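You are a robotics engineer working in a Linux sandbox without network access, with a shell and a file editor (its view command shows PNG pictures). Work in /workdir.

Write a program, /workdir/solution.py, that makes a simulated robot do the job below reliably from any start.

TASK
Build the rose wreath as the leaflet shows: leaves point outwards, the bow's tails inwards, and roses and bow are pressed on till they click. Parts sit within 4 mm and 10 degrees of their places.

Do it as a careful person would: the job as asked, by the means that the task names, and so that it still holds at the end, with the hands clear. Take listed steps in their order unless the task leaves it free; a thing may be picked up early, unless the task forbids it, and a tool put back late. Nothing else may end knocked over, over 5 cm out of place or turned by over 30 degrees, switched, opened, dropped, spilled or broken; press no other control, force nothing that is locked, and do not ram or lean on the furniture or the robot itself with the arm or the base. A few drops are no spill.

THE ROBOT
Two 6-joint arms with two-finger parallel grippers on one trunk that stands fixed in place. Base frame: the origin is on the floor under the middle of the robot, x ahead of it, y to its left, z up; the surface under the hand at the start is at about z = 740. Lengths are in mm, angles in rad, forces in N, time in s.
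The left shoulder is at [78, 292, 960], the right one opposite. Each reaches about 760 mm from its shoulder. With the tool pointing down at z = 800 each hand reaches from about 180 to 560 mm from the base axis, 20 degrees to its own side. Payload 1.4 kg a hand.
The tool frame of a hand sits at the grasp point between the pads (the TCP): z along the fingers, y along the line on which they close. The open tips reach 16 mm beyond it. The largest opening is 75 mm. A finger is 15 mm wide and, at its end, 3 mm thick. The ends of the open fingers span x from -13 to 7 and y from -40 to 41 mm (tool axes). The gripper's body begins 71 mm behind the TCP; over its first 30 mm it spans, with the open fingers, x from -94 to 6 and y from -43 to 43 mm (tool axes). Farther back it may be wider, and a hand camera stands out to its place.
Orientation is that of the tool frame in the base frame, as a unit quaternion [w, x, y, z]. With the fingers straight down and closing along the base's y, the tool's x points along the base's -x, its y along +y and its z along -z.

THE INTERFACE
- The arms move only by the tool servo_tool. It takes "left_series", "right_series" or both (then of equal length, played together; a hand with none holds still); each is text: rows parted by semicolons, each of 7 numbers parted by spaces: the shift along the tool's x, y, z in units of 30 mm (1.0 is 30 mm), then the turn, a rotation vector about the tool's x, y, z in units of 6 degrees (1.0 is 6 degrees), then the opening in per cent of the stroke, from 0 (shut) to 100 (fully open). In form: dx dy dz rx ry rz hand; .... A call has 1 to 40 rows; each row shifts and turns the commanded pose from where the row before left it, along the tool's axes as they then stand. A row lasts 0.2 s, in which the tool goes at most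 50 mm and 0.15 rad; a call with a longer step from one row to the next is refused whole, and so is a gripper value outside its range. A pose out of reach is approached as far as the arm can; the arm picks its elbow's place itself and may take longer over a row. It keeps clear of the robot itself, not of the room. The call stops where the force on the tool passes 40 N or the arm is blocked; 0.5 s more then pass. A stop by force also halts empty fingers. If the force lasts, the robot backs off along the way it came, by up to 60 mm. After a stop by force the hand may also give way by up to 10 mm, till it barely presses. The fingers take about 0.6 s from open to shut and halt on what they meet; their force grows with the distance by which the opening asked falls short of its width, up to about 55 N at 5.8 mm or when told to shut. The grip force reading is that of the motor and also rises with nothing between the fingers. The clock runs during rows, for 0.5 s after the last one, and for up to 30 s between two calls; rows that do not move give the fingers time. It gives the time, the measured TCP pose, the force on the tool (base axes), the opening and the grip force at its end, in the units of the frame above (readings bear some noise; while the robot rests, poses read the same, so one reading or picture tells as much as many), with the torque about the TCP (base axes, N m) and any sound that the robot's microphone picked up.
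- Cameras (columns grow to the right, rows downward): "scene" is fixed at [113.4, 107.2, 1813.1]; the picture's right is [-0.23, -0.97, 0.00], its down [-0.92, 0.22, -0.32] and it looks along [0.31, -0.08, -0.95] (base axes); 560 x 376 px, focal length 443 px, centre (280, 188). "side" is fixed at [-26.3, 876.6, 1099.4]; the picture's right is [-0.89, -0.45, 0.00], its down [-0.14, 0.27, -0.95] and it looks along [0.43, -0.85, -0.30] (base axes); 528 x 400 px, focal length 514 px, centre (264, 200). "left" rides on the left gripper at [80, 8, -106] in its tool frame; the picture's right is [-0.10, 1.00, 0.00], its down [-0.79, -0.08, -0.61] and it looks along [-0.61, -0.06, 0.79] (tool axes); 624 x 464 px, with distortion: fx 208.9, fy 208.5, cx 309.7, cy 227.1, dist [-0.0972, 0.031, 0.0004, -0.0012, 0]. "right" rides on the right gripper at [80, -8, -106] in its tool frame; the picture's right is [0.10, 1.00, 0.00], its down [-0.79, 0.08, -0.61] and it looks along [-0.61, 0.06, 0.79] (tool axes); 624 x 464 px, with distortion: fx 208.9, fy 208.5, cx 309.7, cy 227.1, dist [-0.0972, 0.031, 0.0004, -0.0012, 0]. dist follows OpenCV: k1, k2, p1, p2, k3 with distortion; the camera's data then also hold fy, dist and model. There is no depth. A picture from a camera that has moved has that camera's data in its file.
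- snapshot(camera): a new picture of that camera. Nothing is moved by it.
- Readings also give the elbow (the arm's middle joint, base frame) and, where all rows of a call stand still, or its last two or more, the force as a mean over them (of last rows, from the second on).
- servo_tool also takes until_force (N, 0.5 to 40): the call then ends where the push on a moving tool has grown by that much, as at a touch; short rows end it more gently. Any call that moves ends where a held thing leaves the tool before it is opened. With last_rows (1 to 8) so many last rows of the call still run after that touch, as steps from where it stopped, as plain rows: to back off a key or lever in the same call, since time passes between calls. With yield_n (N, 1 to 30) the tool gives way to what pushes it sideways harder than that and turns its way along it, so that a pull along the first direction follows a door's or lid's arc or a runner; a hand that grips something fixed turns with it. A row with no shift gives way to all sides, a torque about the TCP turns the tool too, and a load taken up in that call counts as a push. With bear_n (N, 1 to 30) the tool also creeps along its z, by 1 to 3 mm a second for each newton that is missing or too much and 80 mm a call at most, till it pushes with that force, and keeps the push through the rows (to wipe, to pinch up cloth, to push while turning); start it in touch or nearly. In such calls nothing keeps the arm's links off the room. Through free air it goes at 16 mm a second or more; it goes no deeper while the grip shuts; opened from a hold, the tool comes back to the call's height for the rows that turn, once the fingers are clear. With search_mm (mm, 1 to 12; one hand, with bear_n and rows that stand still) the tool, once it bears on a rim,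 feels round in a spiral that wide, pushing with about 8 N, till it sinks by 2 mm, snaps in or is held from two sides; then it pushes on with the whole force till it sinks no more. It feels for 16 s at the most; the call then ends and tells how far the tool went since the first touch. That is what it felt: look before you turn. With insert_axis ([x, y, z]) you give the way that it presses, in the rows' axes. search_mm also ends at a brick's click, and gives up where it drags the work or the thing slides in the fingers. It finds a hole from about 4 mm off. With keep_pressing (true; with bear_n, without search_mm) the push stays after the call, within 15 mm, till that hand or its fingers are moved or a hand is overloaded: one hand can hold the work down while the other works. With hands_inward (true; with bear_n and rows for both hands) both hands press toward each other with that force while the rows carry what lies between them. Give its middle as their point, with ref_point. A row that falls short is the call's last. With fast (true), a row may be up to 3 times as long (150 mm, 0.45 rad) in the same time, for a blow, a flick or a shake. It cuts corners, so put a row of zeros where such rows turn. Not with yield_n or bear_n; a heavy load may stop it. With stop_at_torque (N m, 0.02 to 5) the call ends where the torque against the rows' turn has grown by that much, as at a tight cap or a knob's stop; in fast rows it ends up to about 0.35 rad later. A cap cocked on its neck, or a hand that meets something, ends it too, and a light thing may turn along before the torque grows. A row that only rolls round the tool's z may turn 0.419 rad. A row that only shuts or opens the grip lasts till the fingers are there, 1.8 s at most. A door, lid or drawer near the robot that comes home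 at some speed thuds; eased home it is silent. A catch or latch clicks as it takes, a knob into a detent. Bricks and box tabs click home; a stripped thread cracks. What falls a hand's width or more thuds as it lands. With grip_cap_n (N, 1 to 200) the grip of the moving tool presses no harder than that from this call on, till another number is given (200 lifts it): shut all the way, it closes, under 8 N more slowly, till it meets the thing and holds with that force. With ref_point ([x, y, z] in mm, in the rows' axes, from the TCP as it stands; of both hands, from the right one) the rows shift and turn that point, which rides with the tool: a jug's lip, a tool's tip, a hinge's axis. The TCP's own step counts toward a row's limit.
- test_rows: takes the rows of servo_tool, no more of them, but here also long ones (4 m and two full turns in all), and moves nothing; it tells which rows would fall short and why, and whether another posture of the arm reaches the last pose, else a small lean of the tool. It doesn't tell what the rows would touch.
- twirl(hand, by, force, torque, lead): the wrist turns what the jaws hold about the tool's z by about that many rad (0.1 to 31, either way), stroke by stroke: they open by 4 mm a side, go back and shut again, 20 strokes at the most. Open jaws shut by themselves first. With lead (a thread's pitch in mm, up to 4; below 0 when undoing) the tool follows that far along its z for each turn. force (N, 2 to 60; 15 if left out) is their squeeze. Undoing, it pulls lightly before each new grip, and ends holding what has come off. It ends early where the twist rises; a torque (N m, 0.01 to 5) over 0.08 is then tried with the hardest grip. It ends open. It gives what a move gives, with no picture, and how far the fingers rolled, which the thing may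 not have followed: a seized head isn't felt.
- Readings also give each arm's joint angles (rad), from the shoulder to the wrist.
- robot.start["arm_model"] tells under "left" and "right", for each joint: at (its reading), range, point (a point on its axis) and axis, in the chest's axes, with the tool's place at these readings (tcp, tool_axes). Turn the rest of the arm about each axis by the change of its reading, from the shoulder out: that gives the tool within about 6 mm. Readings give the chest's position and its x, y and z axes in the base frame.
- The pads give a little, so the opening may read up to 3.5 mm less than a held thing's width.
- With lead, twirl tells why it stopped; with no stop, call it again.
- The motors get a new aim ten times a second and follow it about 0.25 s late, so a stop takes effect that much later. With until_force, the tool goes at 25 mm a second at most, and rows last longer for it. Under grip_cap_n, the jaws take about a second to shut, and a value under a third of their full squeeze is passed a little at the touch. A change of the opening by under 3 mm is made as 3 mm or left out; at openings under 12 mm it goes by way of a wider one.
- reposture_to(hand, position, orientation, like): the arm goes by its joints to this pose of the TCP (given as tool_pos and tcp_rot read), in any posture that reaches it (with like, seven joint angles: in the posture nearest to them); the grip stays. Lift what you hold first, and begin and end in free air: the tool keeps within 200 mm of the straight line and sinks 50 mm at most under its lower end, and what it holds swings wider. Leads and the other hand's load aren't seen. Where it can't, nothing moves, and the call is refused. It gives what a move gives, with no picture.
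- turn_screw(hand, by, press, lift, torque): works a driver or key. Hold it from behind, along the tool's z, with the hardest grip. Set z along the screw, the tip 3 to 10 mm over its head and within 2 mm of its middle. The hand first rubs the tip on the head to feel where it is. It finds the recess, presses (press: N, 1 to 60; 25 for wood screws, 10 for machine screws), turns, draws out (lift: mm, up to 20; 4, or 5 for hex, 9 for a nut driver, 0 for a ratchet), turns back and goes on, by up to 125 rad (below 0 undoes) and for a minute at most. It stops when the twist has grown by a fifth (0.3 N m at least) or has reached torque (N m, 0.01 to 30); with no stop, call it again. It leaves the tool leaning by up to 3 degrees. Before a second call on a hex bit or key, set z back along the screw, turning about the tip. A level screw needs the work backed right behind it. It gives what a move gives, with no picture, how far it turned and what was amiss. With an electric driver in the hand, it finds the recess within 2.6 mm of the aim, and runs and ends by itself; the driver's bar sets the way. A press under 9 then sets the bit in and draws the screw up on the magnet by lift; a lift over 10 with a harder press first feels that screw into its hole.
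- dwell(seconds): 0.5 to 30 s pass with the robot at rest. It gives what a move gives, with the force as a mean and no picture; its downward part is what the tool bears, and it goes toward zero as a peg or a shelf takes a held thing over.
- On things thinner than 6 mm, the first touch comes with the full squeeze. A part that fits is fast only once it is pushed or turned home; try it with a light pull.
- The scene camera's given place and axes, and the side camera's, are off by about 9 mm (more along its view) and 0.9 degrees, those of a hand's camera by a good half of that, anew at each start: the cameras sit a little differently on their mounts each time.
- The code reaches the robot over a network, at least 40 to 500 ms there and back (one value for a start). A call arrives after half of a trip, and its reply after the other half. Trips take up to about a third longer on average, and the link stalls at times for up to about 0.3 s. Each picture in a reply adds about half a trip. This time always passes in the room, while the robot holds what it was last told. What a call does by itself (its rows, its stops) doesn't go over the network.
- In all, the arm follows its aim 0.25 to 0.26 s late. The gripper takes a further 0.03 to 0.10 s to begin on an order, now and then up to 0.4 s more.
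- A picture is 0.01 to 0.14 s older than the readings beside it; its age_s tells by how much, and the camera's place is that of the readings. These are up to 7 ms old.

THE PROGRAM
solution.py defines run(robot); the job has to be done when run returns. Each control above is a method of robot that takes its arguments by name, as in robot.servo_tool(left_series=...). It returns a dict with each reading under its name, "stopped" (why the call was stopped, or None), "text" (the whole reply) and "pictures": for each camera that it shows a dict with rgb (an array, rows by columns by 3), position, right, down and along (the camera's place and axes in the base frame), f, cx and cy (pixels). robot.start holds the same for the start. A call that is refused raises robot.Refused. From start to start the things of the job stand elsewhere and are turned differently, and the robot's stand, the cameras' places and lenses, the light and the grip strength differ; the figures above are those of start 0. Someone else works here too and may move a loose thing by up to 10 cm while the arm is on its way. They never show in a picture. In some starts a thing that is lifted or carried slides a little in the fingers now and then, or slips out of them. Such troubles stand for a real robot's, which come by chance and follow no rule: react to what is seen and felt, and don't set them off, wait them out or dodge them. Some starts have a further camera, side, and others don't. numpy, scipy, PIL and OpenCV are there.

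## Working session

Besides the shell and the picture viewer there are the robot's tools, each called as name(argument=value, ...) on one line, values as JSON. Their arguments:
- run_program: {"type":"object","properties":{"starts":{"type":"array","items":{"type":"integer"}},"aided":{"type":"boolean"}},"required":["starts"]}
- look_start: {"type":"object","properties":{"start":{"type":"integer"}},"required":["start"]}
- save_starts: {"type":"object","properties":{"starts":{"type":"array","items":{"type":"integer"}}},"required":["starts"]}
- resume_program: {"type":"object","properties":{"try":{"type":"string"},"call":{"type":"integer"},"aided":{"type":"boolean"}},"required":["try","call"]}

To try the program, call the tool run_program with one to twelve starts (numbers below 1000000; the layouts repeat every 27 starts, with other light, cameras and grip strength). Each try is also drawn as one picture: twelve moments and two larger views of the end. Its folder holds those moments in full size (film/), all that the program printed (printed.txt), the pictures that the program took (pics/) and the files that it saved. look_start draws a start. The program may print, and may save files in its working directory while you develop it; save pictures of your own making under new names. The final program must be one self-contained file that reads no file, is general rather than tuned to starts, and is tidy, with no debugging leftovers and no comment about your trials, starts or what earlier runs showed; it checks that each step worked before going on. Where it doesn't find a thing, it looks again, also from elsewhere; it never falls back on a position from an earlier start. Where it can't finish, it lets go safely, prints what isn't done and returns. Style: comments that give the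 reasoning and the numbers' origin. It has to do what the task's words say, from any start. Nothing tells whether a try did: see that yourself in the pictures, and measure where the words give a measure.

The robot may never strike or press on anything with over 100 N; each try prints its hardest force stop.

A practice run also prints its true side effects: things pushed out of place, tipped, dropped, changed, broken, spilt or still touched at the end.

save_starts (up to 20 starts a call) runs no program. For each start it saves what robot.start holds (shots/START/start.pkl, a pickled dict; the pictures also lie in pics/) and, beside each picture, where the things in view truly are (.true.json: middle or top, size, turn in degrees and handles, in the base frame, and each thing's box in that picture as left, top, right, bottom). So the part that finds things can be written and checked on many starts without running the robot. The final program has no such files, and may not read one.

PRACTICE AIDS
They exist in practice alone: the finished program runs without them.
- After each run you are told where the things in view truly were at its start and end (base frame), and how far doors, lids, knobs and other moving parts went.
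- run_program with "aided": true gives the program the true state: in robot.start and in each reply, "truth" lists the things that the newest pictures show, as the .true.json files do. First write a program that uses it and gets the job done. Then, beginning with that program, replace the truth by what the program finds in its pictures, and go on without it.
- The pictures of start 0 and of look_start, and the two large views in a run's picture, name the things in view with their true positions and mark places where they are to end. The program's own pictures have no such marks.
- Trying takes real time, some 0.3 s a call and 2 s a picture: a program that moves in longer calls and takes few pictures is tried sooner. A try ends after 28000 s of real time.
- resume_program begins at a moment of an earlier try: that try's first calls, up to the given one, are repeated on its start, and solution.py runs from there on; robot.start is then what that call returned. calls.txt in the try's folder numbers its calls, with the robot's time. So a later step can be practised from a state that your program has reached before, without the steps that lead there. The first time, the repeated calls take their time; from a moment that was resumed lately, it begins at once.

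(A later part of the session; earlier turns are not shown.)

```bash
cd /workdir && cat src/fa_find.py src/g_grasps.py
```

```text
# ---------------------------------------------------------------- finding the parts

ARCS, ROSES = ("looped", "plain"), ("orange", "white")
NAMES = {"looped": "looped arc", "plain": "plain arc", "leaf": "leaf", "orange": "orange rose", "white": "white rose", "bow": "bow"}
FOUND, SURE = 0.53, 0.63  # qualities of a find: the right part and pose get 0.6 to 0.85, anything else 0.55 at most
STOCK = {"looped": 1, "plain": 3, "bow": 1, "orange": 3, "white": 3, "leaf": 5}
# The tilts about its y, in degrees, in which a part stays on a flat top or (the leaf, upright) in a slot.
RESTS = {"looped": [0], "plain": [0], "bow": [0], "leaf": [34, 34, 0], "orange": [0, 64, 180], "white": [0, 64, 180]}


def resting(shape, R, places, ground):
    """Poses with these turns, their middles over these places, lowered onto the ground."""
    T = stack(R, at_height(places, 0)) @ pose(None, -shape.middle)
    world = spread_out(T, shape.sparse)
    slotted = (shape is SHAPES["leaf"]) & (T[:, 2, 2] > 0.98)  # only a slot keeps a leaf upright
    T[:, 2, 3] += np.where(slotted, ground.under(T[:, :3, 3]) - T[:, 2, 3], (ground.under(world) - world[..., 2]).max(1))
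    return T


def best_views(views, point, count):
    """The pictures that show a point largest, and from different sides."""
    views = [view for view in views if view.sees(point + circle(12, 0, 4))[1].all()]
    offsets = np.array([view.T[:3, 3] - point for view in views]).reshape(-1, 3)
    worth, chosen = np.array([view.focal[0] for view in views]) / np.linalg.norm(offsets, axis=1), []
    for _ in range(min(count, len(views))):
        chosen.append(worth.argmax())
        worth *= ramp(np.linalg.norm(unit(offsets) - unit(offsets[chosen[-1]]), axis=1), -0.2, 0.7)
        worth[chosen] = 0
    return [views[i] for i in chosen]


def cover(shape, views, point, blur):
    """A function that rates many poses at once, in pictures blurred by so many mm.

    Half is for the shape lying on its colours, and half for their ending where it does, in twelve directions."""
    corners, ways, layers = thin(shape.vertices[np.unique(shape.faces[shape.painted])], 6), circle(1, 0)[:, :2].astype(np.float32), []
    for view in views:
        scale = view.focal[0] / np.linalg.norm(view.T[:3, 3] - point)
        either = np.max([view.paint(name) for name in shape.spots], 0)
        # One piece of a thing may hide another, so any of its colours counts for something; hidden pixels tell nothing.
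        images = [either] + [cv2.addWeighted(either, 0.6, view.paint(name), 0.4, 0) for name in shape.spots]
        images = [cv2.GaussianBlur(np.where(view.hidden, np.uint8(110), image), (0, 0), max(0.3, blur * scale)) for image in images]
        layers.append((view, images, ways * ((1 + blur) * scale + 0.7)))

    def score(T):
        total = 0
        for view, (either, *images), steps in layers:
            local = inv(view.T) @ T
            total += sum(sample(image, view.pixels(spread_out(local, points))).sum(1) for image, points in zip(images, shape.spots.values())) / 70
            pixels = view.pixels(spread_out(local, corners)).astype(np.float32)
            ends = np.take_along_axis(pixels, (ways @ pixels.transpose(0, 2, 1)).argmax(2)[..., None], 1)
            total += (sample(either, ends - steps) - sample(either, ends + steps)).mean(1)
        return total / (2 * 255 * len(views))

    return score


def search(kinds, point, reach, views, ground, hints=()):
    """The part that best explains the pictures near a point: its quality from 0 to 1, its kind and its pose.

    Random poses are scored by the colours under them, the best are bred for a few rounds, and the last ones are fitted."""
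    rng, shape, count = np.random.default_rng(1), SHAPES[kinds[-1]], 1800
    tilts = np.outer(rng.choice(RESTS[kinds[0]], count) * DEG, [0, 1, 0])
    leans = rng.normal(size=(count, 3)) * rng.choice([0, 0, 0.2, 0.3 if kinds[0] in ARCS else 0.8], (count, 1))
    R = Rotation.from_rotvec(np.outer(rng.uniform(0, 2 * np.pi, count), UP)) * Rotation.from_rotvec(leans) * Rotation.from_rotvec(tilts)
    T = resting(shape, R.as_matrix(), point[:2] + rng.uniform(-reach, reach, (count, 2)), ground)
    keys = np.array([[0, 0, 0], [0, 0, 30]]) if kinds[0] in ROSES else thin(shape.sparse, 30)
    size = np.linalg.norm(shape.sparse - shape.middle, axis=1).mean()
    for step, kept in ((4, 20), (3, 14), (2.2, 10), (1.5, 7), (1, 6), (0, 5)):
        scores = cover(shape, views, point, 0.7 * step)(T)
        lowered = resting(shape, T[:, :3, :3], spread_out(T, shape.middle[None])[:, 0, :2], ground)
        scores -= np.minimum(0.008 * np.abs(T - lowered)[:, 2, 3], 0.04 if kinds[0] == "leaf" else 0.2)
        places, tilts, best = spread_out(T, keys), np.arccos(np.clip(T[:, 2, 2], -1, 1)), []
        for _ in range(kept):
            best.append(scores.argmax())
            # The survivors are to differ from each other, in their tilts too.
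            scores -= np.linalg.norm(places - places[best[-1]], axis=2).mean(1) < 9
            scores -= (np.abs(tilts - tilts[best[-1]]) < 0.5) * (0.2 if kinds[0] in ROSES else 0.02)
        T = T[best]
        if step:
            moves = rng.normal(size=(kept, 50, 6)) * step * np.r_[1, 1, 0.7, 0.8 / size, 0.8 / size, 1.2 / size]
            moves[:, 0] = 0
            middles = spread_out(T, shape.middle[None])
            R = Rotation.from_rotvec(moves[..., 3:].reshape(-1, 3)).as_matrix().reshape(kept, -1, 3, 3) @ T[:, None, :3, :3]
            T = stack(R, middles + moves[..., :3]).reshape(-1, 4, 4) @ pose(None, -shape.middle)
            if kinds[0] in ARCS:  # an arc may also slide along its ring
                T = T @ stack(Rotation.from_rotvec(np.outer(rng.permutation(moves[..., 0].ravel()) / 35 * moves.any(2).ravel(), UP)).as_matrix(), 0 * UP)
    sharp, found = cover(shape, views, point, 0), []
    T = T[sharp(T) > sharp(T).max() - (0.25 if kinds[0] in ROSES else 0.08)]
    for kind in kinds:
        guesses = [Guess(SHAPES[kind], start, loose(3, 3 / size), views[:4]) for start in [*T, *hints]]
        for guess in guesses:
            fit([guess], (6, 4, 3, 2, 2), [loose(0.7, 0.002)] * len(guess.views))
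        qualities = np.sqrt([guess.share for guess in guesses] * np.maximum(sharp(np.array([guess.T for guess in guesses])), 0))
        found.append((qualities.max(), guesses[qualities.argmax()], kind))
        search.last = [(round(float(q), 2), kind[0], round(np.arccos(min(g.T[2, 2], 1)) / DEG)) for q, g in zip(qualities, guesses)]  #DEV
    # Two kinds of arc differ only in pegs, slots and loop: the right one has more of its outline on edges.
    _, guess, kind = max(found, key=lambda each: each[1].met.sum())
    return max(each[0] for each in found), kind, guess.T


class Colours:
    """For each spot of the table, how well the pictures agree that something of each colour lies on it."""

    def __init__(self, views, ground):
        self.spots = grid(np.arange(130, 860, 5), np.arange(-700, 760, 5)).reshape(146, -1, 2)
        level = ground.under(self.spots)
        points = np.array([np.dstack([self.spots, np.minimum(level, BOARD_TOP) + height]) for height in (7, 14, 21)])
        totals, weights = np.zeros(points.shape[:3] + (len(PAINTS),)), np.full(points.shape[:3], 0.15)
        for view in views:
            pixels, seen = view.sees(points)
            weight = seen * view.focal[0] / np.linalg.norm(points - view.T[:3, 3], axis=3)
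            totals += weight[..., None] * sample(np.dstack([view.paint(name) for name in PAINTS]), pixels) / 255
            weights += weight
        self.maps = ramp((totals / weights[..., None]).max(0), 0.2, 1) * ((level < BOARD_TOP + 10) & ground.table[ground.cells(self.spots)])[..., None]

    def erase(self, points, radius):
        near = np.zeros(self.spots.shape[:2], np.uint8)
        for x, y in ((points[:, :2] - self.spots[0, 0]) / 5).round().astype(int).tolist():
            cv2.circle(near, (y, x), round(radius / 5), 1, -1)
        self.maps[near > 0] = 0

    def peak(self, paint, size):
        heat = cv2.GaussianBlur(self.maps[..., PAINTS.index(paint)], (0, 0), size / 5)
        return heat.max(), self.spots[np.unravel_index(heat.argmax(), heat.shape)]


def map_table(views, boards):
    """The heights of the boards and of all tall things: whatever no picture sees the bare top through."""
    ground = Heights().including([(BOARD, lying(place)) for place in boards])
    step, levels = 5, np.arange(0, 330, 15)
    spots = ground.CORNER + ground.CELL * np.moveaxis(np.indices(ground.SIZE // step), 0, 2) * step
    points = np.array([np.dstack([spots, np.full(spots.shape[:2], TABLE + level)]) for level in levels], np.float32)
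    empty = np.zeros(points.shape[:3], np.uint8)
    for view in views:
        bare = np.uint8(255) * (view.paint("wood") > 128)
        for place in boards:
            BOARD.draw(view, lying(place), bare, value=255)
        pixels, seen = view.sees(points)
        empty += seen & (sample(cv2.erode(bare, np.ones((3, 3))), pixels) > 128)
    _, labels, sizes, _ = cv2.connectedComponentsWithStats(cv2.morphologyEx(empty[0], cv2.MORPH_OPEN, np.ones((3, 3))), connectivity=4)
    table = cv2.fillConvexPoly(np.zeros_like(empty[0]), cv2.convexHull(cv2.findNonZero(np.uint8(labels == 1 + sizes[1:, -1].argmax()))), 1)
    tall = np.cumprod(empty == 0, 0).sum(0).astype(np.float32) * levels[1] * table
    tall[spots[..., 0] < boards[:, 0].min() - BOARD_HALF[0] - 40] = 0
    # The parts' own blobs are lower and narrower than this; they are found and mapped one by one.
    tall = cv2.morphologyEx(tall * (tall > 50), cv2.MORPH_OPEN, np.ones((3, 3)))
    # Wood-coloured print lets a picture see through a thing, so dents are filled.
    tall = cv2.dilate(np.where(tall > 0, cv2.morphologyEx(tall, cv2.MORPH_CLOSE, np.ones((1, 25))), 0), np.ones((3, 3)))
    spread = [cv2.resize(image, tuple(ground.SIZE[::-1]), interpolation=cv2.INTER_NEAREST) for image in (tall, table)]
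    return Heights(np.maximum(ground.top, TABLE + spread[0]).astype(np.float32), spread[1] > 0)


def find_parts(views, ground, known, missing, closer, add):
    """Look in the pictures for the missing parts, beside the known things; the big ones come first.

    known and missing give the present lists, closer takes near pictures of a point, and add notes a find."""
    colours = Colours(views, ground)
    for doubtful, (kinds, paint, size) in itertools.product((False, True), (
            (ARCS, "green", 20), (["bow"], "red", 12), (["orange"], "orange", 11), (["white"], "white", 11), (["leaf"], "green", 10))):
        left = copy.deepcopy(colours)
        for _ in range(sum(kind in kinds for kind in missing()) + 3):
            if not set(kinds) & set(missing()):
                break
            for shape, T in known():
                left.erase(apply(T, shape.sparse), 8)
            heat, spot = left.peak(paint, size)
            if heat < (0.12 if kinds is not ARCS else 0.3):
                break
            point = np.r_[spot, ground.under(spot) + 13]
            left.erase(point[None], 2 * size)
            things, some = [(shape, T) for shape, T in known() if np.linalg.norm(apply(T, shape.middle) - point) < 190], []
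            with contextlib.suppress(Trouble):
                some = [view.behind(things) for view in (closer(point, 3) if doubtful else best_views(views, point, 5))]
            quality, kind, T = search(kinds, point, 35 if kinds is ARCS else 16, some, ground.including(things)) if len(some) > 1 else (0, None, None)
            say("  find", kind, spot, "heat %.2f quality %.2f" % (heat, quality), "close" * doubtful, getattr(search, "last", 0))  #DEV
            mark(some * doubtful, "find %.2f" % quality, (kind, T))  #DEV
            if quality > (FOUND if doubtful else SURE) and kind in missing():
                add(kind, T)
# ---------------------------------------------------------------- grasps

APPROACH = 38.0  # the straight run along the fingers before a grasp and after a release


def grips(kind):
    """Pairs of faces that the fingers can close on: middle, direction, width, cost, and whether the part can be fitted so."""
    across = [rot_z(angle)[:, 0] for angle in np.arange(0, 180, 15) * DEG]
    if kind in ROSES:
        return [([0, 0, 20], [1, 0, 0], 44, 0, True), ([0, 0, 4], [1, 0, 0], 26, 0.8, False)]
    if kind == "leaf":
        return [([24, 0, 17.3], [0, 1, 0], 37.2, 0, True), ([0, 0, 0], [0, 1, 0], 6.9, 1.5, False), ([0, 0, -4], [1, 0, 0], 3, 2, False)] + \
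               [([25, 12 * side, 18], unit(np.array([-0.25, -0.2 * side, 1])), 3, 2, False) for side in (-1, 1)]
    if kind == "bow":
        return [([0, 0, 20], [1, 0, 0], 19, 0.2, True), ([0, 0, 18], [0, 1, 0], 62.6, 0, True)] + \
               [([0, 0, 4], way, 26, 1.5, False) for way in across[::2]]
    return [([*polar(RING_MID, angle), 9.5], rot_z(angle * DEG)[:, 0], 34.6, abs(angle) / 30, True) for angle in (0, -15, 15, -29, 29)] + \
           [([*polar(RING_MID, angle), 18.5], way, 5.7, 2.5, False) for angle in PEGS[kind] for way in across]


class Grasps:
    """All the ways to hold one kind of part, as tool poses in the part's frame."""

    DEPTHS = {5: 0.0, 8: 0.05, 11: 0.25, 13: 0.6}  # the tool's z at the contact, and the cost of so little overlap
    # A grasp may be askew, for a part that is hard to reach: the part then lines up as the fingers close.
    SKEWS = [np.zeros(3)] + [rot_y(way) @ [angle * DEG, 0, 0] for angle in (12, 24) for way in np.arange(0, 360, 60) * DEG]

    def __init__(self, kind):
        self.points = thin(SHAPES[kind].surface, 2.5).astype(np.float32)
        # A rose is the same at every turn about its axis.
        self.turns = np.array([pose(rot_z(angle * DEG)) for angle in range(0, 360, 15 if kind in ROSES else 360)])
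        rounds = np.array([rot_y(angle) @ rot_z(flip) for angle in np.arange(0, 360, 7.5) * DEG for flip in (0, np.pi)])
        columns = []
        for grip, (middle, way, width, cost, fits) in enumerate(grips(kind)):
            frame = Rotation.align_vectors([way], [[0, 1, 0]])[0].as_matrix()
            for depth, shallow in self.DEPTHS.items():
                straight = stack(frame @ rounds, middle) @ pose(None, [0, 0, -depth])
                for skew in self.SKEWS[:1 if cost > 2 else None]:
                    angle = np.linalg.norm(skew)
                    tools = stack(frame @ rot(skew) @ rounds, middle) @ pose(None, [0, 0, -depth])
                    numbers = width, cost + shallow + angle / (6 * DEG), fits and angle < 0.3, grip
                    columns.append((tools.astype(np.float32), straight.astype(np.float32), *(np.full(len(rounds), x) for x in numbers)))
        self.tools, self.held, self.widths, self.costs, self.fits, self.grip = (np.concatenate(column) for column in zip(*columns))
        self.needs, self.skewed = np.full(len(self.tools), -1.0), (self.tools != self.held).any((1, 2))

    def span(self, tools, beside):
        """How far from the middle the part reaches between the fingers; endless if it meets the body."""
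        local = (self.points - tools[:, None, :3, 3]) @ tools[:, :3, :3]
        x, y, z = np.moveaxis(local, -1, 0)
        between_fingers = (z < 16 + beside) & (x < 7 + beside) & (x > finger_back(z) - beside)
        return np.where(z.min(1) < -55, np.inf, (np.abs(y) * between_fingers).max(1))

    def opening(self, chosen):
        """The opening that each grasp needs; endless where the fingers would close on something else."""
        unknown = np.unique(chosen[self.needs[chosen] < 0])
        for some in np.array_split(unknown, len(unknown) // 200 + 1):
            wide = 2 * self.span(self.tools[some], 3.0)
            sound = (2 * self.span(self.held[some], 0.5) < self.widths[some] + 4) & (wide < 67)
            self.needs[some] = np.where(sound, np.minimum(wide + 14, 75), np.inf)
        return self.needs[chosen]


grasps_of = functools.lru_cache(Grasps)


def effort(arm, T, width, least):
    """What it costs an arm to work at each tool pose; endless if a joint has less room than the least."""
    costs = np.full(len(T), np.inf)
    likely = np.flatnonzero((T[:, 2, 2] < -0.5) & (T[:, 2, 3] + 16 * T[:, 2, 2] - np.abs(T[:, 2, 1]) * (width / 2 + 3) > TABLE - 3))
    if len(likely):
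        room = np.minimum(arm.room(T[likely]), arm.room(T[likely] @ pose(None, [0, 0, -APPROACH])))
        # The joints' jitter grows as the arm nears a stop or stretches out.
        costs[likely] = np.where(room > least, 5 * np.maximum(0.2 - room, 0) + 15 * np.maximum(0.06 - room, 0) + 2 * (1 + T[likely, 2, 2]), np.inf)
    return costs


def hindrance(T, opening, width, heights, give):
    """What the things around add to that, when the hand comes in along its fingers and shuts them; give is taken off the margins."""
    back = [T @ pose(None, [0, 0, -APPROACH * share]) for share in (0.3, 0.65, 1)]
    good = np.isfinite(opening)
    for poses, widths in ((T, opening), (T, width), *((poses, opening) for poses in back)):
        good[good] = heights.free(poses[good], widths[good], -give, -1.5 * give)
    roomy = good.copy()
    roomy[good] = heights.free(T[good], opening[good], 4, 1.5) & heights.free(back[0][good], opening[good], 4, 3)
    return np.where(good, 0.8 * ~roomy, np.inf)


def takes(arm, grasps, P, chosen, tools, heights, least=-0.04, extra=None, give=0.0):
    """For each pose of a part and each chosen grasp: the least cost over the part's turns, and the tool pose that has it.

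    Where an extra cost for each pair is given, only the cheapest pair of all is sure to be worked out."""
    T = (P[:, None, None] @ grasps.turns @ tools[:, None]).astype(np.float32)
    shape, T = T.shape[:3], T.reshape(-1, 4, 4)
    numbers = np.broadcast_to(chosen[:, None], shape).ravel()
    bounds = effort(arm, T, grasps.widths[numbers], least) + (0 if extra is None else np.repeat(extra.ravel(), shape[2]))
    order, costs = np.argsort(bounds)[:np.isfinite(bounds).sum()], np.full(len(T), np.inf)
    for begin in range(0, len(order), 500):
        some = order[begin:begin + 500]
        if extra is not None and costs.min() <= bounds[some[0]]:
            break
        # A part never lies in the fingers quite as planned, which is what the margins were for.
        costs[some] = bounds[some] + hindrance(T[some], grasps.opening(numbers[some]), grasps.widths[numbers[some]], heights, give + 2 * bool(arm.load))
    best = costs.reshape(shape).argmin(2) + shape[2] * np.arange(shape[0] * shape[1]).reshape(shape[:2])
    return costs[best], T[best].astype(float)


def varied(tools, costs, count):
    """The cheapest of each bunch of grasps that point alike."""
    order, cell = np.argsort(costs)[:np.isfinite(costs).sum()], 0.15
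    while len(order) > count:
        features = np.c_[tools[order, :3, 2] / cell, tools[order, :3, 0] / 1.2, tools[order, :3, 3] / (150 * cell)]
        order, cell = order[np.sort(np.unique(features.round(), axis=0, return_index=True)[1])], cell * 1.3
        if cell > 1:
            break
    return order[:count]


class Planner:
    """Works out the next move for one loose part: to a seat, or to a spot from which it can be brought there."""

    DETOUR = 3.0  # the cost of putting a part down and taking it up again

    def __init__(self, arms, part, seats, direct, heights, reserved, spots):
        """seats holds, for each way to fit the part, the poses that it goes through; direct tells whether it is due.

        reserved is heights with the wreath's place filled, and spots are places to put it down, each with a cost."""
        self.arms, self.part, self.seats, self.direct = arms, part, seats, direct
        self.heights, self.reserved, self.spots, self.grasps = heights, reserved, spots, grasps_of(part.kind)

    def seating(self, arm, chosen, tools):
        give = 1.5 * (self.part.setbacks >= 1)  # a seat between other parts may leave little room
        costs, T = takes(arm, self.grasps, np.concatenate(self.seats), chosen, tools, self.heights, 0.03 if arm.load else 0.12, give=give)
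        costs, T = (each.reshape(self.seats.shape[:2] + each.shape[1:]) for each in (costs, T))
        return np.where(self.grasps.fits[chosen], costs.mean(1), np.inf), T[:, -1]

    def onward(self, P):
        """What it will cost to go on from each pose."""
        grasps, best = self.grasps, np.full(len(P), np.inf)
        plain = np.flatnonzero(grasps.fits & (grasps.costs < 0.55))
        for arm in self.arms:
            rest = self.seating(arm, plain, grasps.held[plain])[0].min(0) + grasps.costs[plain]
            some = varied(grasps.tools[plain], rest, 20)
            if len(some):
                costs, _ = takes(arm, grasps, P, plain[some], grasps.tools[plain[some]], self.heights, 0.05)
                best = np.minimum(best, (costs + rest[some]).min(1))
        # Where one more detour is needed, nearer and more upright is better.
        distance = np.linalg.norm(P[:, :2, 3] - self.seats[:, -1, :2, 3].mean(0), axis=1)
        return np.minimum(best, 1.5 * self.DETOUR + distance / 100 + 2 * (1 - P[:, 2, 2]))

    def releases(self):
        """Poses in which the part may be let go, and what each costs; it may lean, as long as it falls the right way."""
        kind, poses, costs = self.part.kind, [], []
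        tilts = [0, 64] if kind in ROSES and self.part.T[2, 2] < 0.9 else RESTS[kind][:1]
        for tilt in tilts:
            yaws = np.arange(0, 360, 360 if kind in ROSES and not tilt else 30) * DEG
            R = np.tile([rot_z(yaw) for yaw in yaws], (len(self.spots), 1, 1))
            spots = np.repeat(self.spots, len(yaws), 0)
            P = resting(self.part.shape, R @ rot_y(tilt * DEG), spots[:, :2], self.heights)
            under = self.reserved.under(spread_out(P, self.part.shape.sparse), 8)
            flat = (np.ptp(under, axis=1) < 1) & (under[:, 0] < BOARD_TOP + 1)
            R, spots, onward = R[flat], spots[flat], self.onward(P[flat]) + spots[flat, 2]
            for lean in [(0, 0), (0, 18), (0, -18), (18, 0), (-18, 0)]:
                poses.append(resting(self.part.shape, R @ rot(np.r_[lean, 0] * DEG) @ rot_y(tilt * DEG), spots[:, :2], self.heights))
                costs.append(self.DETOUR + onward + 1.2 * any(lean))
        return pose(None, 1.5 * UP) @ np.concatenate(poses), np.concatenate(costs)

    def deliver(self, arm, chosen, tools, spent):
        """The cheapest end for any of some grasps: the cost, the grasp's place in the list, the tool's pose and the seat's number."""
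        best = (np.inf, None, None, None)
        if self.direct:
            costs, T = self.seating(arm, chosen, tools)
            seat, i = np.unravel_index((costs + spent).argmin(), costs.shape)
            best = (costs[seat, i] + spent[i], i, T[seat, i], seat)
        if best[0] > spent.min() + self.DETOUR + 0.5 and len(self.releases[1]):
            some = varied(tools, spent, 36)
            costs, T = takes(arm, self.grasps, self.releases[0], chosen[some], tools[some], self.heights, 0, self.releases[1][:, None] + spent[some])
            spot, i = np.unravel_index(costs.argmin(), costs.shape)
            best = min(best, (costs[spot, i], some[i], T[spot, i], None), key=lambda each: each[0])
        return best

    def plan(self):
        """The cost of the whole move, the arm, the grasp and the tool's pose at the part; awkward grasps are only tried in need."""
        grasps, best = self.grasps, (np.inf, None, None, None)
        slotted = self.part.kind == "leaf" and self.part.T[2, 2] > 0.98
        for low, high in ((0, 0.7), (0.7, 2.4), (2.4, 9)):
            if best[0] < low + self.DETOUR + 1:
                break
            chosen, options = np.flatnonzero((grasps.costs >= low) & (grasps.costs < high) & ~(grasps.skewed & slotted)), []
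            for arm in self.arms:
                (costs,), (T,) = takes(arm, grasps, self.part.T[None], chosen, grasps.tools[chosen], self.heights)
                spent = costs + grasps.costs[chosen] + 1.5 * np.array([(arm.side, grasps.grip[i]) in self.part.failed for i in chosen])
                good = varied(grasps.tools[chosen], spent, 250)
                options += [(spent[good].min(), arm, chosen[good], spent[good], T[good])] if len(good) else []
            for least, arm, numbers, spent, T in sorted(options, key=lambda option: option[0]):
                if least < best[0]:
                    cost, i, _, _ = self.deliver(arm, numbers, grasps.held[numbers], spent)
                    best = (cost, arm, numbers[i], T[i]) if cost < best[0] else best
        return best
```

```bash
cd /workdir && cat src/e_calib.py src/f_space.py exps/dev.py build.py; cat roses.py leaves.py log.sh
```

```text
# ---------------------------------------------------------------- calibration

def find_board(view, low, high, turns, cell=3.0):
    """The place and turn, within bounds, at which a board best covers the grey in a picture."""
    reach = 190
    xs, ys = np.meshgrid(*(np.arange(a - reach, b + reach, cell) for a, b in zip(low, high)), indexing="ij")
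    points = np.dstack([xs, ys, np.full(xs.shape, BOARD_TOP - 2)])
    pixels, seen = view.sees(points)
    grey, wood = view.like(["grey", "wood"], pixels)
    signed = ((grey - wood) * seen).astype(np.float32)
    span = np.arange(-reach, reach, cell)
    u, v = np.meshgrid(span, span, indexing="ij")
    best = (-np.inf,)
    for turn in turns:
        out = (np.abs(np.dstack([u, v]) @ rot_z(turn)[:2, :2]) - BOARD_HALF).max(2)
        kernel = np.where(np.abs(out) < 24, -np.sign(out), 0.2 * (out < 0)).astype(np.float32)
        score = cv2.matchTemplate(signed, kernel, cv2.TM_CCORR) / np.abs(kernel).sum()
        i, j = np.unravel_index(score.argmax(), score.shape)
        best = max(best, (score[i, j], low[0] + i * cell, low[1] + j * cell, turn))
    return best[0], np.array(best[1:])


def lying(place, z=TABLE):
    return pose(rot_z(place[2]), [place[0], place[1], z])


def on_top(points):
    """A board's side is too dark to tell from its shadow: only the top's edges are trusted."""
    return points[:, 2] > 13.5


class Calibration:
    """Learns the arms' errors, and the places of the two boards, from every picture that shows a board's edges."""

    NOISE = loose(0.25, 0.0012)  # of one camera pose, beyond what the errors of Arm explain

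    # Postures that spread each joint widely: whether the camera aims between the boards or at the arm's own one,
    # its distance, and the tool's roll, outward lean and sideways lean.  All keep the hand 120 mm above the table.
    POSTURES = ((0, 340, 0, 0.25, 0), (0, 290, 1.5, 0.45, 0.2), (0, 330, 0.7, 0.1, -0.3), (0, 260, -0.6, 0.55, 0.1),
                (0, 330, -1.5, 0.2, 0.3), (1, 300, -0.8, 0.3, -0.25), (1, 250, 0.1, 0.1, 0), (1, 330, 1.3, 0.5, 0.15))

    def __init__(self, arms, boards):
        self.arms, self.boards, self.first = arms, np.array(boards), np.array(boards)
        self.sights, self.seats = [], []

    def add(self, view, board, T, H, noise=0.0):
        """Note that a picture shows a board (or, with None, something lying flat) at the pose T."""
        weight = H @ np.linalg.inv(np.eye(6) + (self.NOISE + noise) @ H)
        self.sights.append((self.arms.index(view.arm), view.q, view.slack, board, inv(view.T) @ T, weight))

    def glance(self, view):
        """A rough sight of each board, which can be had while the errors are still several degrees."""
        for board, place in enumerate(self.boards):
            score, found = find_board(view, place[:2] - 66, place[:2] + 66, place[2] + np.arange(-9, 10, 1.5) * DEG)
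            if score > 0.2:
                T = lying(found)
                H = self.information(view, T)
                M = freedoms(T, view.T[:3, 3])
                self.add(view, board, T, H, M @ loose([3, 3, 25], [0.1, 0.1, 0.02]) @ M.T)

    def information(self, view, T):
        points, moves, _, _, lengths, free = match(view, BOARD, T, 2)
        J = np.c_[moves, np.cross(points - view.T[:3, 3], moves)]
        return J.T @ (J * (0.01 * np.minimum(lengths, 6) * free)[:, None])

    def measure(self, view, reaches=(5, 3, 2)):
        for board, place in enumerate(self.boards):
            guess = Guess(BOARD, lying(place), loose(reaches[0], 0.004 * reaches[0]), [view], view.T[:3, 3], on_top)
            H = fit([guess], reaches)
            if guess.share > 0.35 and guess.met[0] > 60:
                self.add(view, board, guess.T, H)

    def measure_fingers(self, arm, views):
        """Where the camera sits on the hand, from the outline of the open fingers."""
        bare = [View(view.picture, arm.eye) for view in views]
        guess = Guess(Shape(fingers(views[0].width)), np.eye(4), loose(4, 0.008), bare, arm.eye[:3, 3], lambda points: points[:, 2] > -48)
        H = fit([guess], (12, 8, 5, 3, 2, 2))
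        if guess.share > 0.5:
            weight = H @ np.linalg.inv(np.eye(6) + loose(0.15, 0.001) @ H)
            self.seats.append((self.arms.index(arm), inv(guess.T) @ arm.eye, weight))

    def solve(self, rounds=2):
        """Robust least squares over both arms' errors and the boards' places."""
        usual = np.r_[Arm.USUAL, Arm.USUAL, self.first.ravel()]
        spread = np.r_[Arm.SPREAD, Arm.SPREAD, [20, 20, 0.05] * 2]
        for _ in range(rounds):
            x = np.r_[self.arms[0].errors, self.arms[1].errors, self.boards.ravel()]
            H, g = np.diag(spread ** -2.0), (usual - x) / spread ** 2
            self.misses = []  #DEV
            for number, q, slack, board, seen, weight in self.sights:
                camera, moves = self.arms[number].camera(q, slack)
                T = lying(self.boards[board])
                miss = twist(camera @ seen, T, camera[:3, 3])
                J = np.zeros((6, len(x)))
                J[:, 30 * number:30 * number + 30] = moves
                J[:, 60 + 3 * board:63 + 3 * board] = -freedoms(T, camera[:3, 3])[:, [0, 1, 5]]
                self.misses.append(miss @ weight @ miss)  #DEV
                weight = weight / (1 + miss @ weight @ miss / 12)
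                H, g = H + J.T @ weight @ J, g + J.T @ weight @ miss
            for number, eye, weight in self.seats:
                now, own = self.arms[number].eye, slice(30 * number + 24, 30 * number + 30)
                J = freedoms(now, now[:3, 3])
                H[own, own] += J.T @ weight @ J
                g[own] += J.T @ weight @ twist(now, eye, now[:3, 3])
            x = x + np.linalg.solve(H, g)
            self.arms[0].errors, self.arms[1].errors, self.boards = x[:30], x[30:60], x[60:].reshape(2, 3)

    def place(self, view):
        view.T = view.arm.camera(view.q, view.slack)[0]
        view.hidden[:] = 0
        view.hidden = view.behind([(hand_shape(round(view.width)), view.T @ inv(view.arm.eye))]).hidden

    def start(self, views):
        for arm in self.arms:
            self.measure_fingers(arm, [view for view in views if view.arm is arm][:4])
        self.solve()
        for view in views:
            self.place(view)
        for reaches in (None, None, (16, 12, 8, 5), (8, 5, 3, 2), (3, 2, 2)):
            self.sights = []
            for view in views:
                if reaches:
                    self.measure(view, reaches)
                else:
                    self.glance(view)
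            self.solve(6)
            for view in views:
                self.place(view)
# ---------------------------------------------------------------- room to move

def stack(R, p):
    """Poses from stacks of rotations and places."""
    T = np.zeros(np.broadcast_shapes(np.shape(R)[:-2], np.shape(p)[:-1]) + (4, 4))
    T[..., :3, :3], T[..., :3, 3], T[..., 3, 3] = R, p, 1
    return T


def spread_out(T, points):
    """The same points carried by each pose of a stack."""
    return points.astype(np.float32) @ T[:, :3, :3].transpose(0, 2, 1).astype(np.float32) + T[:, None, :3, 3].astype(np.float32)


def grid(*axes):
    return np.stack(np.meshgrid(*axes, indexing="ij"), -1).reshape(-1, len(axes))


def finger_back(z):
    """The tool's x at a finger's sloping back; its straight front is at 7 and its end at z = 16."""
    return np.interp(z, [-64, -45, -20, 4, 16], [-94.5, -56.5, -34.5, -13.5, -7])


def finger_points(depths, spacing):
    """Points on both faces of both fingers of a shut gripper."""
    return np.array([[x, side * y, z] for z in depths for side in (-1, 1)
                     for x in np.linspace(finger_back(z), 7, int((7 - finger_back(z)) / spacing) + 2)
                     for y in (0.01, np.interp(z, [-64, -45, -20, 4, 16], [24, 21, 8, 4.5, 3]))])


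TIPS = finger_points((16, 12, 7, 1, -5, -11), 5)
PLATES = finger_points((-21, -33, -45, -55, -64), 14)
BODY = np.vstack([grid(np.linspace(-94, 6, 8), np.linspace(-45, 45, 7), [-72]),  # the rail
                  *(circle(radius, z, 14, (-44, 0)) for radius, z in ((45, -95), (32, -115), (50, -138), (62, -160), (62, -195))),
                  grid(np.linspace(0, 70, 6), [0], [-111]),  # the camera's rod, and its cube of 24 mm
                  grid([-12, 12], [-20, 0, 20], [-12, 12]) @ rot_y(-0.66).T + [87.3, 0, -115.5]])
WRIST = np.array([-44.0, 0, -166])  # a motor stands out from here, away from the robot
# Balls that hold a hand, for keeping the two arms apart: x, y, z and radius.
BALLS = np.array([[0, 0, 0, 42], [-25, 0, -42, 62], [-44, 0, -85, 70], [*WRIST, 70], [35, 0, -111, 25], [87, 0, -115, 28]])


def arm_balls(arm, q):
    tool, joints, axes = arm.kin.chain(q)
    joints[1:4] -= np.outer((joints[1:4] - joints[0]) @ axes[1], axes[1])
    across = np.cross(UP, unit(joints[3] - joints[0]))
    over = unit(np.cross(joints[3] - joints[2], across))  # the forearm runs above the line of its joints
    motor = apply(tool, WRIST) + 65 * unit(np.cross(tool[:3, 2], across))
    links = np.vstack([np.linspace(joints[1], joints[2], 5), np.linspace(joints[2], joints[3], 6) + 25 * over, joints[3], motor])
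    return np.vstack([apply(tool, BALLS[:, :3]), links]), np.r_[BALLS[:, 3], np.full(len(links), 52)]


def apart(first, second):
    """The gap between two sets of balls."""
    return (np.linalg.norm(first[0][:, None] - second[0], axis=2) - first[1][:, None] - second[1]).min()


class Heights:
    """The height of whatever stands on each spot of the table."""

    CELL, CORNER, SIZE = 2.0, np.array([60.0, -820.0]), np.array([450, 820])

    def __init__(self, top=None, table=None):
        if top is None:
            top = np.full(self.SIZE, TABLE, np.float32)
            top[:54] = 888  # the arms keep clear of the robot's own bar, which test_rows shows to end at x = 168
        self.top, self.table = top, table  # the second tells which spots are within the table's edges
        self.grown = {}

    def cells(self, points):
        return tuple(np.clip(((points[..., i] - self.CORNER[i]) / self.CELL + 0.5).astype(int), 0, self.SIZE[i] - 1) for i in (0, 1))

    def within(self, point, radius):
        return np.linalg.norm(np.moveaxis(np.indices(self.SIZE), 0, 2) * self.CELL + self.CORNER - point[:2], axis=2) < radius

    def including(self, things):
        top = self.top.copy()
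        for shape, T in things:
            points = apply(T, shape.surface)
            np.maximum.at(top, self.cells(points), points[:, 2])
        return Heights(np.maximum(top, cv2.medianBlur(top, 3)), self.table)

    def under(self, points, radius=0):
        """The greatest height within a radius of each point."""
        size = 2 * max(round(radius / self.CELL), 0) + 1
        if size not in self.grown:
            self.grown[size] = cv2.dilate(self.top, cv2.getStructuringElement(cv2.MORPH_ELLIPSE, (size, size)))
        return self.grown[size][self.cells(points)]

    def room(self, places, level):
        """How far from each place the top stays at a level."""
        flat = (np.abs(self.top - level) < 1) & self.table
        return self.CELL * cv2.distanceTransform(flat.astype(np.uint8), cv2.DIST_L2, 5)[self.cells(places)]

    def clears(self, T, points, beside, above, widths=None):
        """For each pose, whether these points keep their distances; widths opens points on the fingers."""
        world = spread_out(T, points)
        if widths is not None:
            world += np.sign(points[:, 1:2]).astype(np.float32) * (T[:, None, :3, 1] * np.reshape(widths, (-1, 1, 1)) / 2).astype(np.float32)
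        return (world[..., 2] - self.under(world, beside)).min(1, initial=np.inf) > above

    def free(self, T, widths, beside=0, above=0):
        """For each tool pose, whether the hand touches nothing; the distances add to the least ones."""
        motor = spread_out(T, WRIST[None])[:, 0] + 60 * unit([1, 0, 0] - T[:, :3, 2] * T[:, :1, 2])
        widths, free = np.broadcast_to(widths, len(T)), motor[:, 2] - self.under(motor, 56) > 45
        for points, side, top, opens in ((TIPS, 2, 1, True), (BODY, 8, 4, False), (PLATES, 8, 3, True)):
            free[free] = self.clears(T[free], points, side + beside, top + above, widths[free] if opens else None)
        return free
import pickle,time,os,json,traceback,resource
np.set_printoptions(precision=1,suppress=True,linewidth=250)
class Counted:
    def __init__(s,r,n=0): s.r,s.n,s.start,s.Refused,s.truth=r,n,r.start,r.Refused,r.start.get('truth')
    def __getattr__(s,name):
        f=getattr(s.r,name)
        def g(**k):
            s.n+=1; r=f(**k)
            if r.get('truth'): s.truth=r['truth']
            odd=[l for l in r['text'].split('\n') if l and not l.startswith(('left','right','chest','clock'))]
            if odd and name!='snapshot': say('  !!',str(odd)[:300])
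            return r
        return g
ROBOT=None
def say(*a):
    with open('log.txt','a') as f: print('%4d'%ROBOT.n,*a,file=f)
def note(b,view,reply): view.picture['call']=ROBOT.n; view.picture['cam']=view.arm.side
def mark(views,tag,*items):
    with open('marks.pkl','ab') as f:
        for v in views:
            if 'call' in v.picture: pickle.dump(dict(call=v.picture['call'],cam=v.picture['cam'],T=v.T,hidden=cv2.imencode('.png',v.hidden)[1],wood=v.wood,board=v.board,tag=tag,items=[i for i in items if i[0]]),f)
class Pk(pickle.Pickler):
    def persistent_id(s,o):
        if o is ROBOT: return 'robot'
        if isinstance(o,Shape): return 'S'+next(k for k in SHAPES if SHAPES[k] is o)
        if isinstance(o,type) and o.__module__==__name__: return 'C'+o.__name__
class Un(pickle.Unpickler):
    def persistent_load(s,p): return ROBOT if p=='robot' else SHAPES[p[1:]] if p[0]=='S' else globals()[p[1:]]
def checkpoint(b):
    import gzip
    b.bench.ground.grown={}
    with gzip.open('state%d.pkl'%ROBOT.n,'wb',1) as f: Pk(f).dump(b)
    say('--- cpu %.0f real %.0f mem %d'%(time.process_time(),time.time()-T0,resource.getrusage(0).ru_maxrss/1024))
def restore(path):
    import gzip
    b=Un(gzip.open(path,'rb')).load()
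    for a in b.bench.arms:
        b.bench.ground.top[:54]=888
        if a.load: grasps_of(a.load.kind).opening(np.array([a.grasp]))
    return b
T0=time.time(); RESUME=None; STOP=None
def run(robot):
    global ROBOT
    cv2.setNumThreads(1)
    ROBOT=Counted(robot,RESUME[1] if RESUME else 0)
    try:
        if RESUME: b=restore('/workdir/runs/%s/state%d.pkl'%RESUME)
        else: b=Builder(ROBOT); b.survey(); say('missing',b.bench.missing())
        if STOP:
            adv=Builder.advance; Builder.advance=lambda s:not STOP(s) and adv(s)
        b.build(); checkpoint(b)
        if not STOP: b.finish()
    except SystemExit: pass
    except Exception: print(traceback.format_exc()[-300:]); say(traceback.format_exc())
import glob,sys
src=''
for f in sorted(glob.glob('/workdir/src/*.py')): src+=open(f).read().rstrip('\n')+'\n\n\n'
for f in sys.argv[1:]: src+=open(f).read().rstrip('\n')+'\n\n\n'
open('/workdir/solution.py','w').write(src.rstrip('\n')+'\n')
compile(src,'solution.py','exec')
lib=''.join(open(f).read()+'\n\n' for f in sorted(glob.glob('/workdir/src/*.py')))
open('/workdir/lib.py','w').write(lib)
import sys,re
for run in sys.argv[1:]:
    out=''
    for l in open(f'/workdir/runs/{run}/log.txt'):
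        l=re.sub(r'\s+',' ',l).replace('[ ','[').replace(' ]',']').strip()
        if 'FETCH' in l: kind=l.split()[2]
        if 'BRING' in l: last=kind+' '+l
        if 'witness' in l: last+=' |'+l.split('witness')[1]
        if 'peg over' in l:
            if last: out+='\n'+last+'\n  '; last=None
            out+=' '+l.split()[0]+' '+l.split('over ')[1]
        elif 'peg down' in l: out+='>'+l.split('down ')[1].split(']')[0]+']'
        elif ' press ' in l and ('snap' in l or 'press 32' in l): out+=' P'+l.split()[2]+l.split()[-1]
    print(run,out)
import sys,re
for run in sys.argv[1:]:
    out=''
    for l in open(f'/workdir/runs/{run}/log.txt'):
        l=re.sub(r'\s+',' ',l).replace('[ ','[').replace(' ]',']').strip()
        if 'BRING' in l: last=l
        if 'witness' in l: last+=' |'+l.split('witness')[1]
        if 'leaf over' in l:
            if last: out+='\n'+last; last=None
            out+='\n   '+l.split()[0]+' '+l.split('over ')[1]
        elif re.match(r'\d+ leaf \[',l): out+=' '+{'-0.45':'p','-0.2,':'S','0, 0,':'D'}[l.split('[')[1][:5]]+'['+l.split('[')[2]
        elif 'holds leaf' in l and out and not out.endswith('|'): out+=' H'+l.split('leaf')[1]+'|'
    print(run,out)
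# log.sh RUN [grep -E pattern] : log without the routine lines
grep -v -E "^ *[0-9]+ +(find|--- cpu|measure|holds|before|width|held 0|settle)" /workdir/runs/$1/log.txt | grep -E "${2:-.}" | cut -c1-${3:-170} | sed -E 's/  +/ /g'
```

```bash
cd /workdir && export OMP_NUM_THREADS=1 && python3 roses.py 048_start1 048_start9 048_start5 | cut -c1-900; cat seen.py
```

```text
048_start1 
orange 850 BRING 0.0 seat (3, 0) [391.2 35.3 778.8] lean 1 room 0.38 | 2.3 0.0 265.0 [0.3 0.9 0.4] own [-0.3 0.3 0.9]
   865 [-0.4 -0.2 9.6]>[0.6 0.2 5.9] 879 [-0. -0.2 9.6]>[0.3 -0.4 3.3] P20snap
orange 902 BRING 0.1 seat (2, 0) [351.8 140.1 775.9] lean 19 room 0.24 | 1.3 0.0 320.0 [-0.4 0.7 0.5] own [-0.1 -0.7 0.7]
   923 [-0.1 0.1 10.6]>[0.9 1.6 6.7] 939 [0.8 1. 11.2]>[1. 0.9 6.6] 963 [-1.5 -0.8 8.2]>[-0.5 1.5 6.4] 979 [1. -0.4 10.6]>[2.7 0.5 7.5] 994 [1.1 0.9 9.9]>[3.2 1.9 7.5] 1009 [-1. -0.3 10.]>[-0.5 1.4 8.3] 1016 [1.6 -0.8 9.9]>[2.2 0.6 7.2] 1035 [1.1 3.8 13.]>[0.6 4.4 8.4] 1052 [-0.5 -1.3 8.8]>[0.8 0.2 5.5]
orange 1053 BRING 0.1 seat (2, 0) [348.7 142.3 776.6] lean 20 room 0.22 | 1.3 0.0 265.0 [0.3 0.8 0.5] own [-0.7 -0.2 0.7]
   1067 [0.2 0.3 9.7]>[0.1 0.3 4.5] 1081 [0.1 0.8 11.5]>[0.9 0.1 6.2] 1090 [-0.4 -0.1 9.9]>[0.5 -0.3 5.] 1105 [-0.1 -1.4 9.4]>[0.5 -0.7 6.5] 1119 [0.8 0.9 10.5]>[0.5 -0.5 2.7] P20snap
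orange 1143 BRING 0.0 seat (1, 0) [457.3 182. 779.5] lean 2 room 0.35 | 1.6 0.0 215.0 [-0. -0.9 0.4] own [-0.4 0.1 0.9]
   1158 [-0.1 -0.4 9.5]>[1.1 0. 2.8] P26snap
white 1198 BRING 0.9 seat (2, 0) [346. 76.6 777.3] lean 19 room 0.40 | 1.8 0.0 265.0 [-0.2 0.9 0.5] own [0.2 -0. 1.]
   1219 [0.5 -1.2 10.1]>[0.8 -0.4 8.5] 1232 [0.1 -0.1 10.]>[-1.4 1.1 6.5] 1247 [-0.6 -0.6 9.4]>[0. -0.5 7.7] 1264 [0.1 -1.2 10.]>[0.8 -1.4 9.3] 1276 [0.9 1. 9.3]>[1.5 1.2 8.7] 1286 [-1.2 -0.1 9.7]>[-0.6 0.3 8.6] 1303 [1.3 -0.8 10.5]>[2.9 -1.6 8.9] 1323 [-1.3 0.6 8.1]>[-1.7 1.1 6.9] 1332 [-0.7 -1.8 10.1]>[-0.8 -1. 7.7]
white 1333 BRING 1.0 seat (2, 0) [348.3 71.5 777.6] lean 25 room 0.42 | 1.8 0.0 265.0 [-0.2 0.9 0.5] own [0.1 0. 1.]
   1355 [-0. 0. 10.3]>[0.6 0.3 8.9] 1367 [0.2 0.6 10.2]>[0.7 -0.4 8.8] 1381 [-0.9 0.5 10.5]>[-0.7 0.2 8.7] 1393 [-0. -1.4 10.6]>[0.5 -1.2 9.1] 1402 [0.3 1. 10.]>[0.8 1.2 8.9] 1417 [-1.7 -0. 9.5]>[-2.7 1.2 7.4] 1426 [1.7 -1.5 9.9]>[1.3 -0.6 8.4] 1436 [-0.7 2.5 9.9]>[-0.9 2.3 8.] 1449 [-1.3 -2.1 10.3]>[-1.6 -1.5 4.7]
white 1503 BRING 0.2 seat (2, 0) [354.8 59.5 776.9] lean 23 room 0.45 | 1.2 0.0 265.0 [-0.7 0.5 0.6] own [0.4 -0.6 0.7]
   1519 [-0.5 -0.2 10.3]>[0.4 -0.7 5.7] 1527 [0.4 -0.3 9.8]>[0.3 -0.6 6.] 1542 [-0.9 0.9 12.7]>[0.8 -0. 7.5] 1553 [0.4 -1.4 10.3]>[0.7 -0.7 7.1] 1569 [0.5 1.3 10.4]>[-0.2 1.9 7.4] 1587 [-3. -2.2 8.7]>[-0.8 -0.1 4.7] 1596 [1.4 -1.5 9.6]>[2.3 -1.3 7.4] 1618 [-1. 1.3 10.3]>[-0.4 1.6 7.1] 1630 [-0.3 -2.1 10.]>[-0.5 -0.5 3.3] P20snap
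white 1664 BRING 0.6 seat (1, 0) [381.1 163.1 777.6] lean 45 room 0.74 | 1.8 0.0 390.0 [0.6 -0.7 0.5] own [-0.8 -0.4 0.4]
   1678 [0.5 -0.2 10.2]>[0. 0.4 2.4] P20snap
white 1707 BRING 0.3 seat (3, 0) [463.6 25.4 777.1] lean 12 room 0.15 | 1.4 0.0 265.0 [-0.4 0.8 0.5] own [-0.4 -0.5 0.8]
   1726 [0.7 0.1 9.7]>[0.6 -0.1 1.9] P20snap
bow 1764 BRING 0.3 seat (0, 0) [506. 103.9 782.4] lean 18 room 0.16 | 1.9 0.0 265.0 [-0.9 -0.2 0.5] own [0.1 -0.3 1.]
   1783 [-0.3 -0.1 10.2]>[-2.7 -0.5 7.1] 1800 [0.7 -0.1 9.6]>[3.1 0. 7.7] 1820 [3.2 -0.4 12.5]>[0.5 0.7 2.7] P20snap
048_start9 
orange 884 BRING 0.0 seat (3, 0) [359. -36.9 777.5] lean 11 room 0.42 | 1.8 0.0 390.0 [-0.5 0.7 0.6] own [0.1 -0.3 0.9]
   899 [0. -0.3 10.4]>[0.1 -0.1 8.1] 913 [-0.3 -0. 9.7]>[0.6 -0.3 8.2] 921 [-0.6 0. 10.1]>[-0.5 1.1 4.1] P26snap
orange 943 BRING 0.0 seat (2, 0) [312.7 63.7 779.6] lean 3 room 0.29 | 1.6 0.0 320.0 [0.2 0.8 0.5] own [-0.4 -0.1 0.9]
   957 [-0.4 0.5 10.1]>[0.1 1.4 3.6] P26snap
orange 980 BRING 0.2 seat (1, 0) [418.8 108.7 779.9] lean 23 room 0.19 | 2.0 0.0 265.0 [0.3 0.9 0.4] own [-0.1 0.1 1.]
   996 [-0.1 0.1 9.4]>[0.6 -1.7 4.] P20snap
white 1069 BRING 0.0 seat (2, 0) [315.7 1. 777.4] lean 1 room 0.47 | 2.3 0.0 320.0 [0.4 0.8 0.3] own [-0.3 0.3 0.9]
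   1088 [-0.2 -0.5 9.7]>[-1.2 -0. 2.6] P20snap
white 1109 BRING 0.0 seat (3, 0) [425.1 -36.5 780.] lean 1 room 0.27 | 1.6 0.0 265.0 [-0.1 0.8 0.5] own [-0.4 -0.2 0.9]
   1134 [0.5 -0.1 9.6]>[1.7 1.8 7.4] 1158 [1.1 0.3 10.7]>[1. 1.6 7.5] 1176 [-0.2 1.2 10.5]>[0. 1.7 7.2] 1191 [0.7 -0.8 10.4]>[2.6 2.2 7.7] 1205 [1.1 1.5 10.]>[3. 1.1 7.4] 1220 [-2.1 -0.7 9.7]>[-1.1 0.6 2.5] P26snap
white 1251 BRING 0.1 seat (1, 0) [352.9 108. 778.9] lean 13 room 0.22 | 1.4 0.0 320.0 [0. 0.8 0.5] own [-0.5 -0.3 0.8]
   1272 [0.3 0. 10.3]>[-2.4 0.3 1.9] P20snap
bow 1315 BRING 0.9 seat (0, 0) [464.3 40.6 781.3] lean 22 room 0.47 | 1.7 0.0 320.0 [0. -0.8 0.6] own [-0.7 0.1 0.7]
   1328 [0.7 -0.2 10.3]>[0.5 0.7 1.3] P20snap
048_start5 
import sys,os
from dev import *
def marks(run):
    out=[]
    with open(f'/workdir/runs/{run}/marks.pkl','rb') as f:
        while True:
            try: out.append(pickle.load(f))
            except EOFError: return out
def picture(run,call,cam=None):
    snaps=[int(l.split()[0]) for l in open(f'/workdir/runs/{run}/calls.txt') if 'snapshot' in l]
    files=sorted(glob.glob(f'/workdir/runs/{run}/pics/*.png'),key=lambda f:int(os.path.basename(f).split('_')[0]))
    base=files[snaps.index(call)-len(snaps)][:-4]; assert cam is None or base.endswith(cam),base
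    p=json.load(open(base+'.json')); p['rgb']=cv2.imread(base+'.png')[...,::-1].copy(); return p
def overlay(v,items,X,size,W=310):
    im,f=zoom(v.picture,X,size,W,v.T,True); im=gamma(im,.7)
    for sh,T in items:
        c=sh.outline(v,T)[0]
        if len(c):
            for u in f(apply(T,sh.marks[c])): cv2.circle(im,tuple((u*16).astype(int)),9,(255,0,255),-1,cv2.LINE_AA,4)
    return im
if __name__=='__main__':
    # seen.py run size(0=auto) calls(a-b,c,...) [cols] [focus x,y,z]: zoomed overlays of marked pictures
    run=sys.argv[1]; size=float(sys.argv[2]); cols=int(sys.argv[4]) if len(sys.argv)>4 else 4; ims=[]
    spans=[[int(x) for x in s.split('-')] for s in sys.argv[3].split(',')]
    for l in {(l['call'],l['tag'][:4]):l for l in marks(run)}.values():
        if len(sys.argv)>6 and not l['tag'].startswith(sys.argv[6]): continue
        if not l['items'] or not any(s[0]<=l['call']<=s[-1] for s in spans): continue
        v=View(picture(run,l['call'],l['cam']),l['T']); k,T=l['items'][0]
        im=overlay(v,[(SHAPES[k],T) for k,T in l['items']],apply(T,eval(sys.argv[5]) if len(sys.argv)>5 and sys.argv[5]!='-' else SHAPES[k].middle),size or (190 if k in('plain','looped') else 90),1400//cols); cv2.putText(im,'%d %s %s'%(l['call'],l['cam'][0],l['tag']),(4,16),0,.5,(0,255,255),1); ims.append(im)
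    montage(ims[:24],'/workdir/tmp/seen.png',cols)
```

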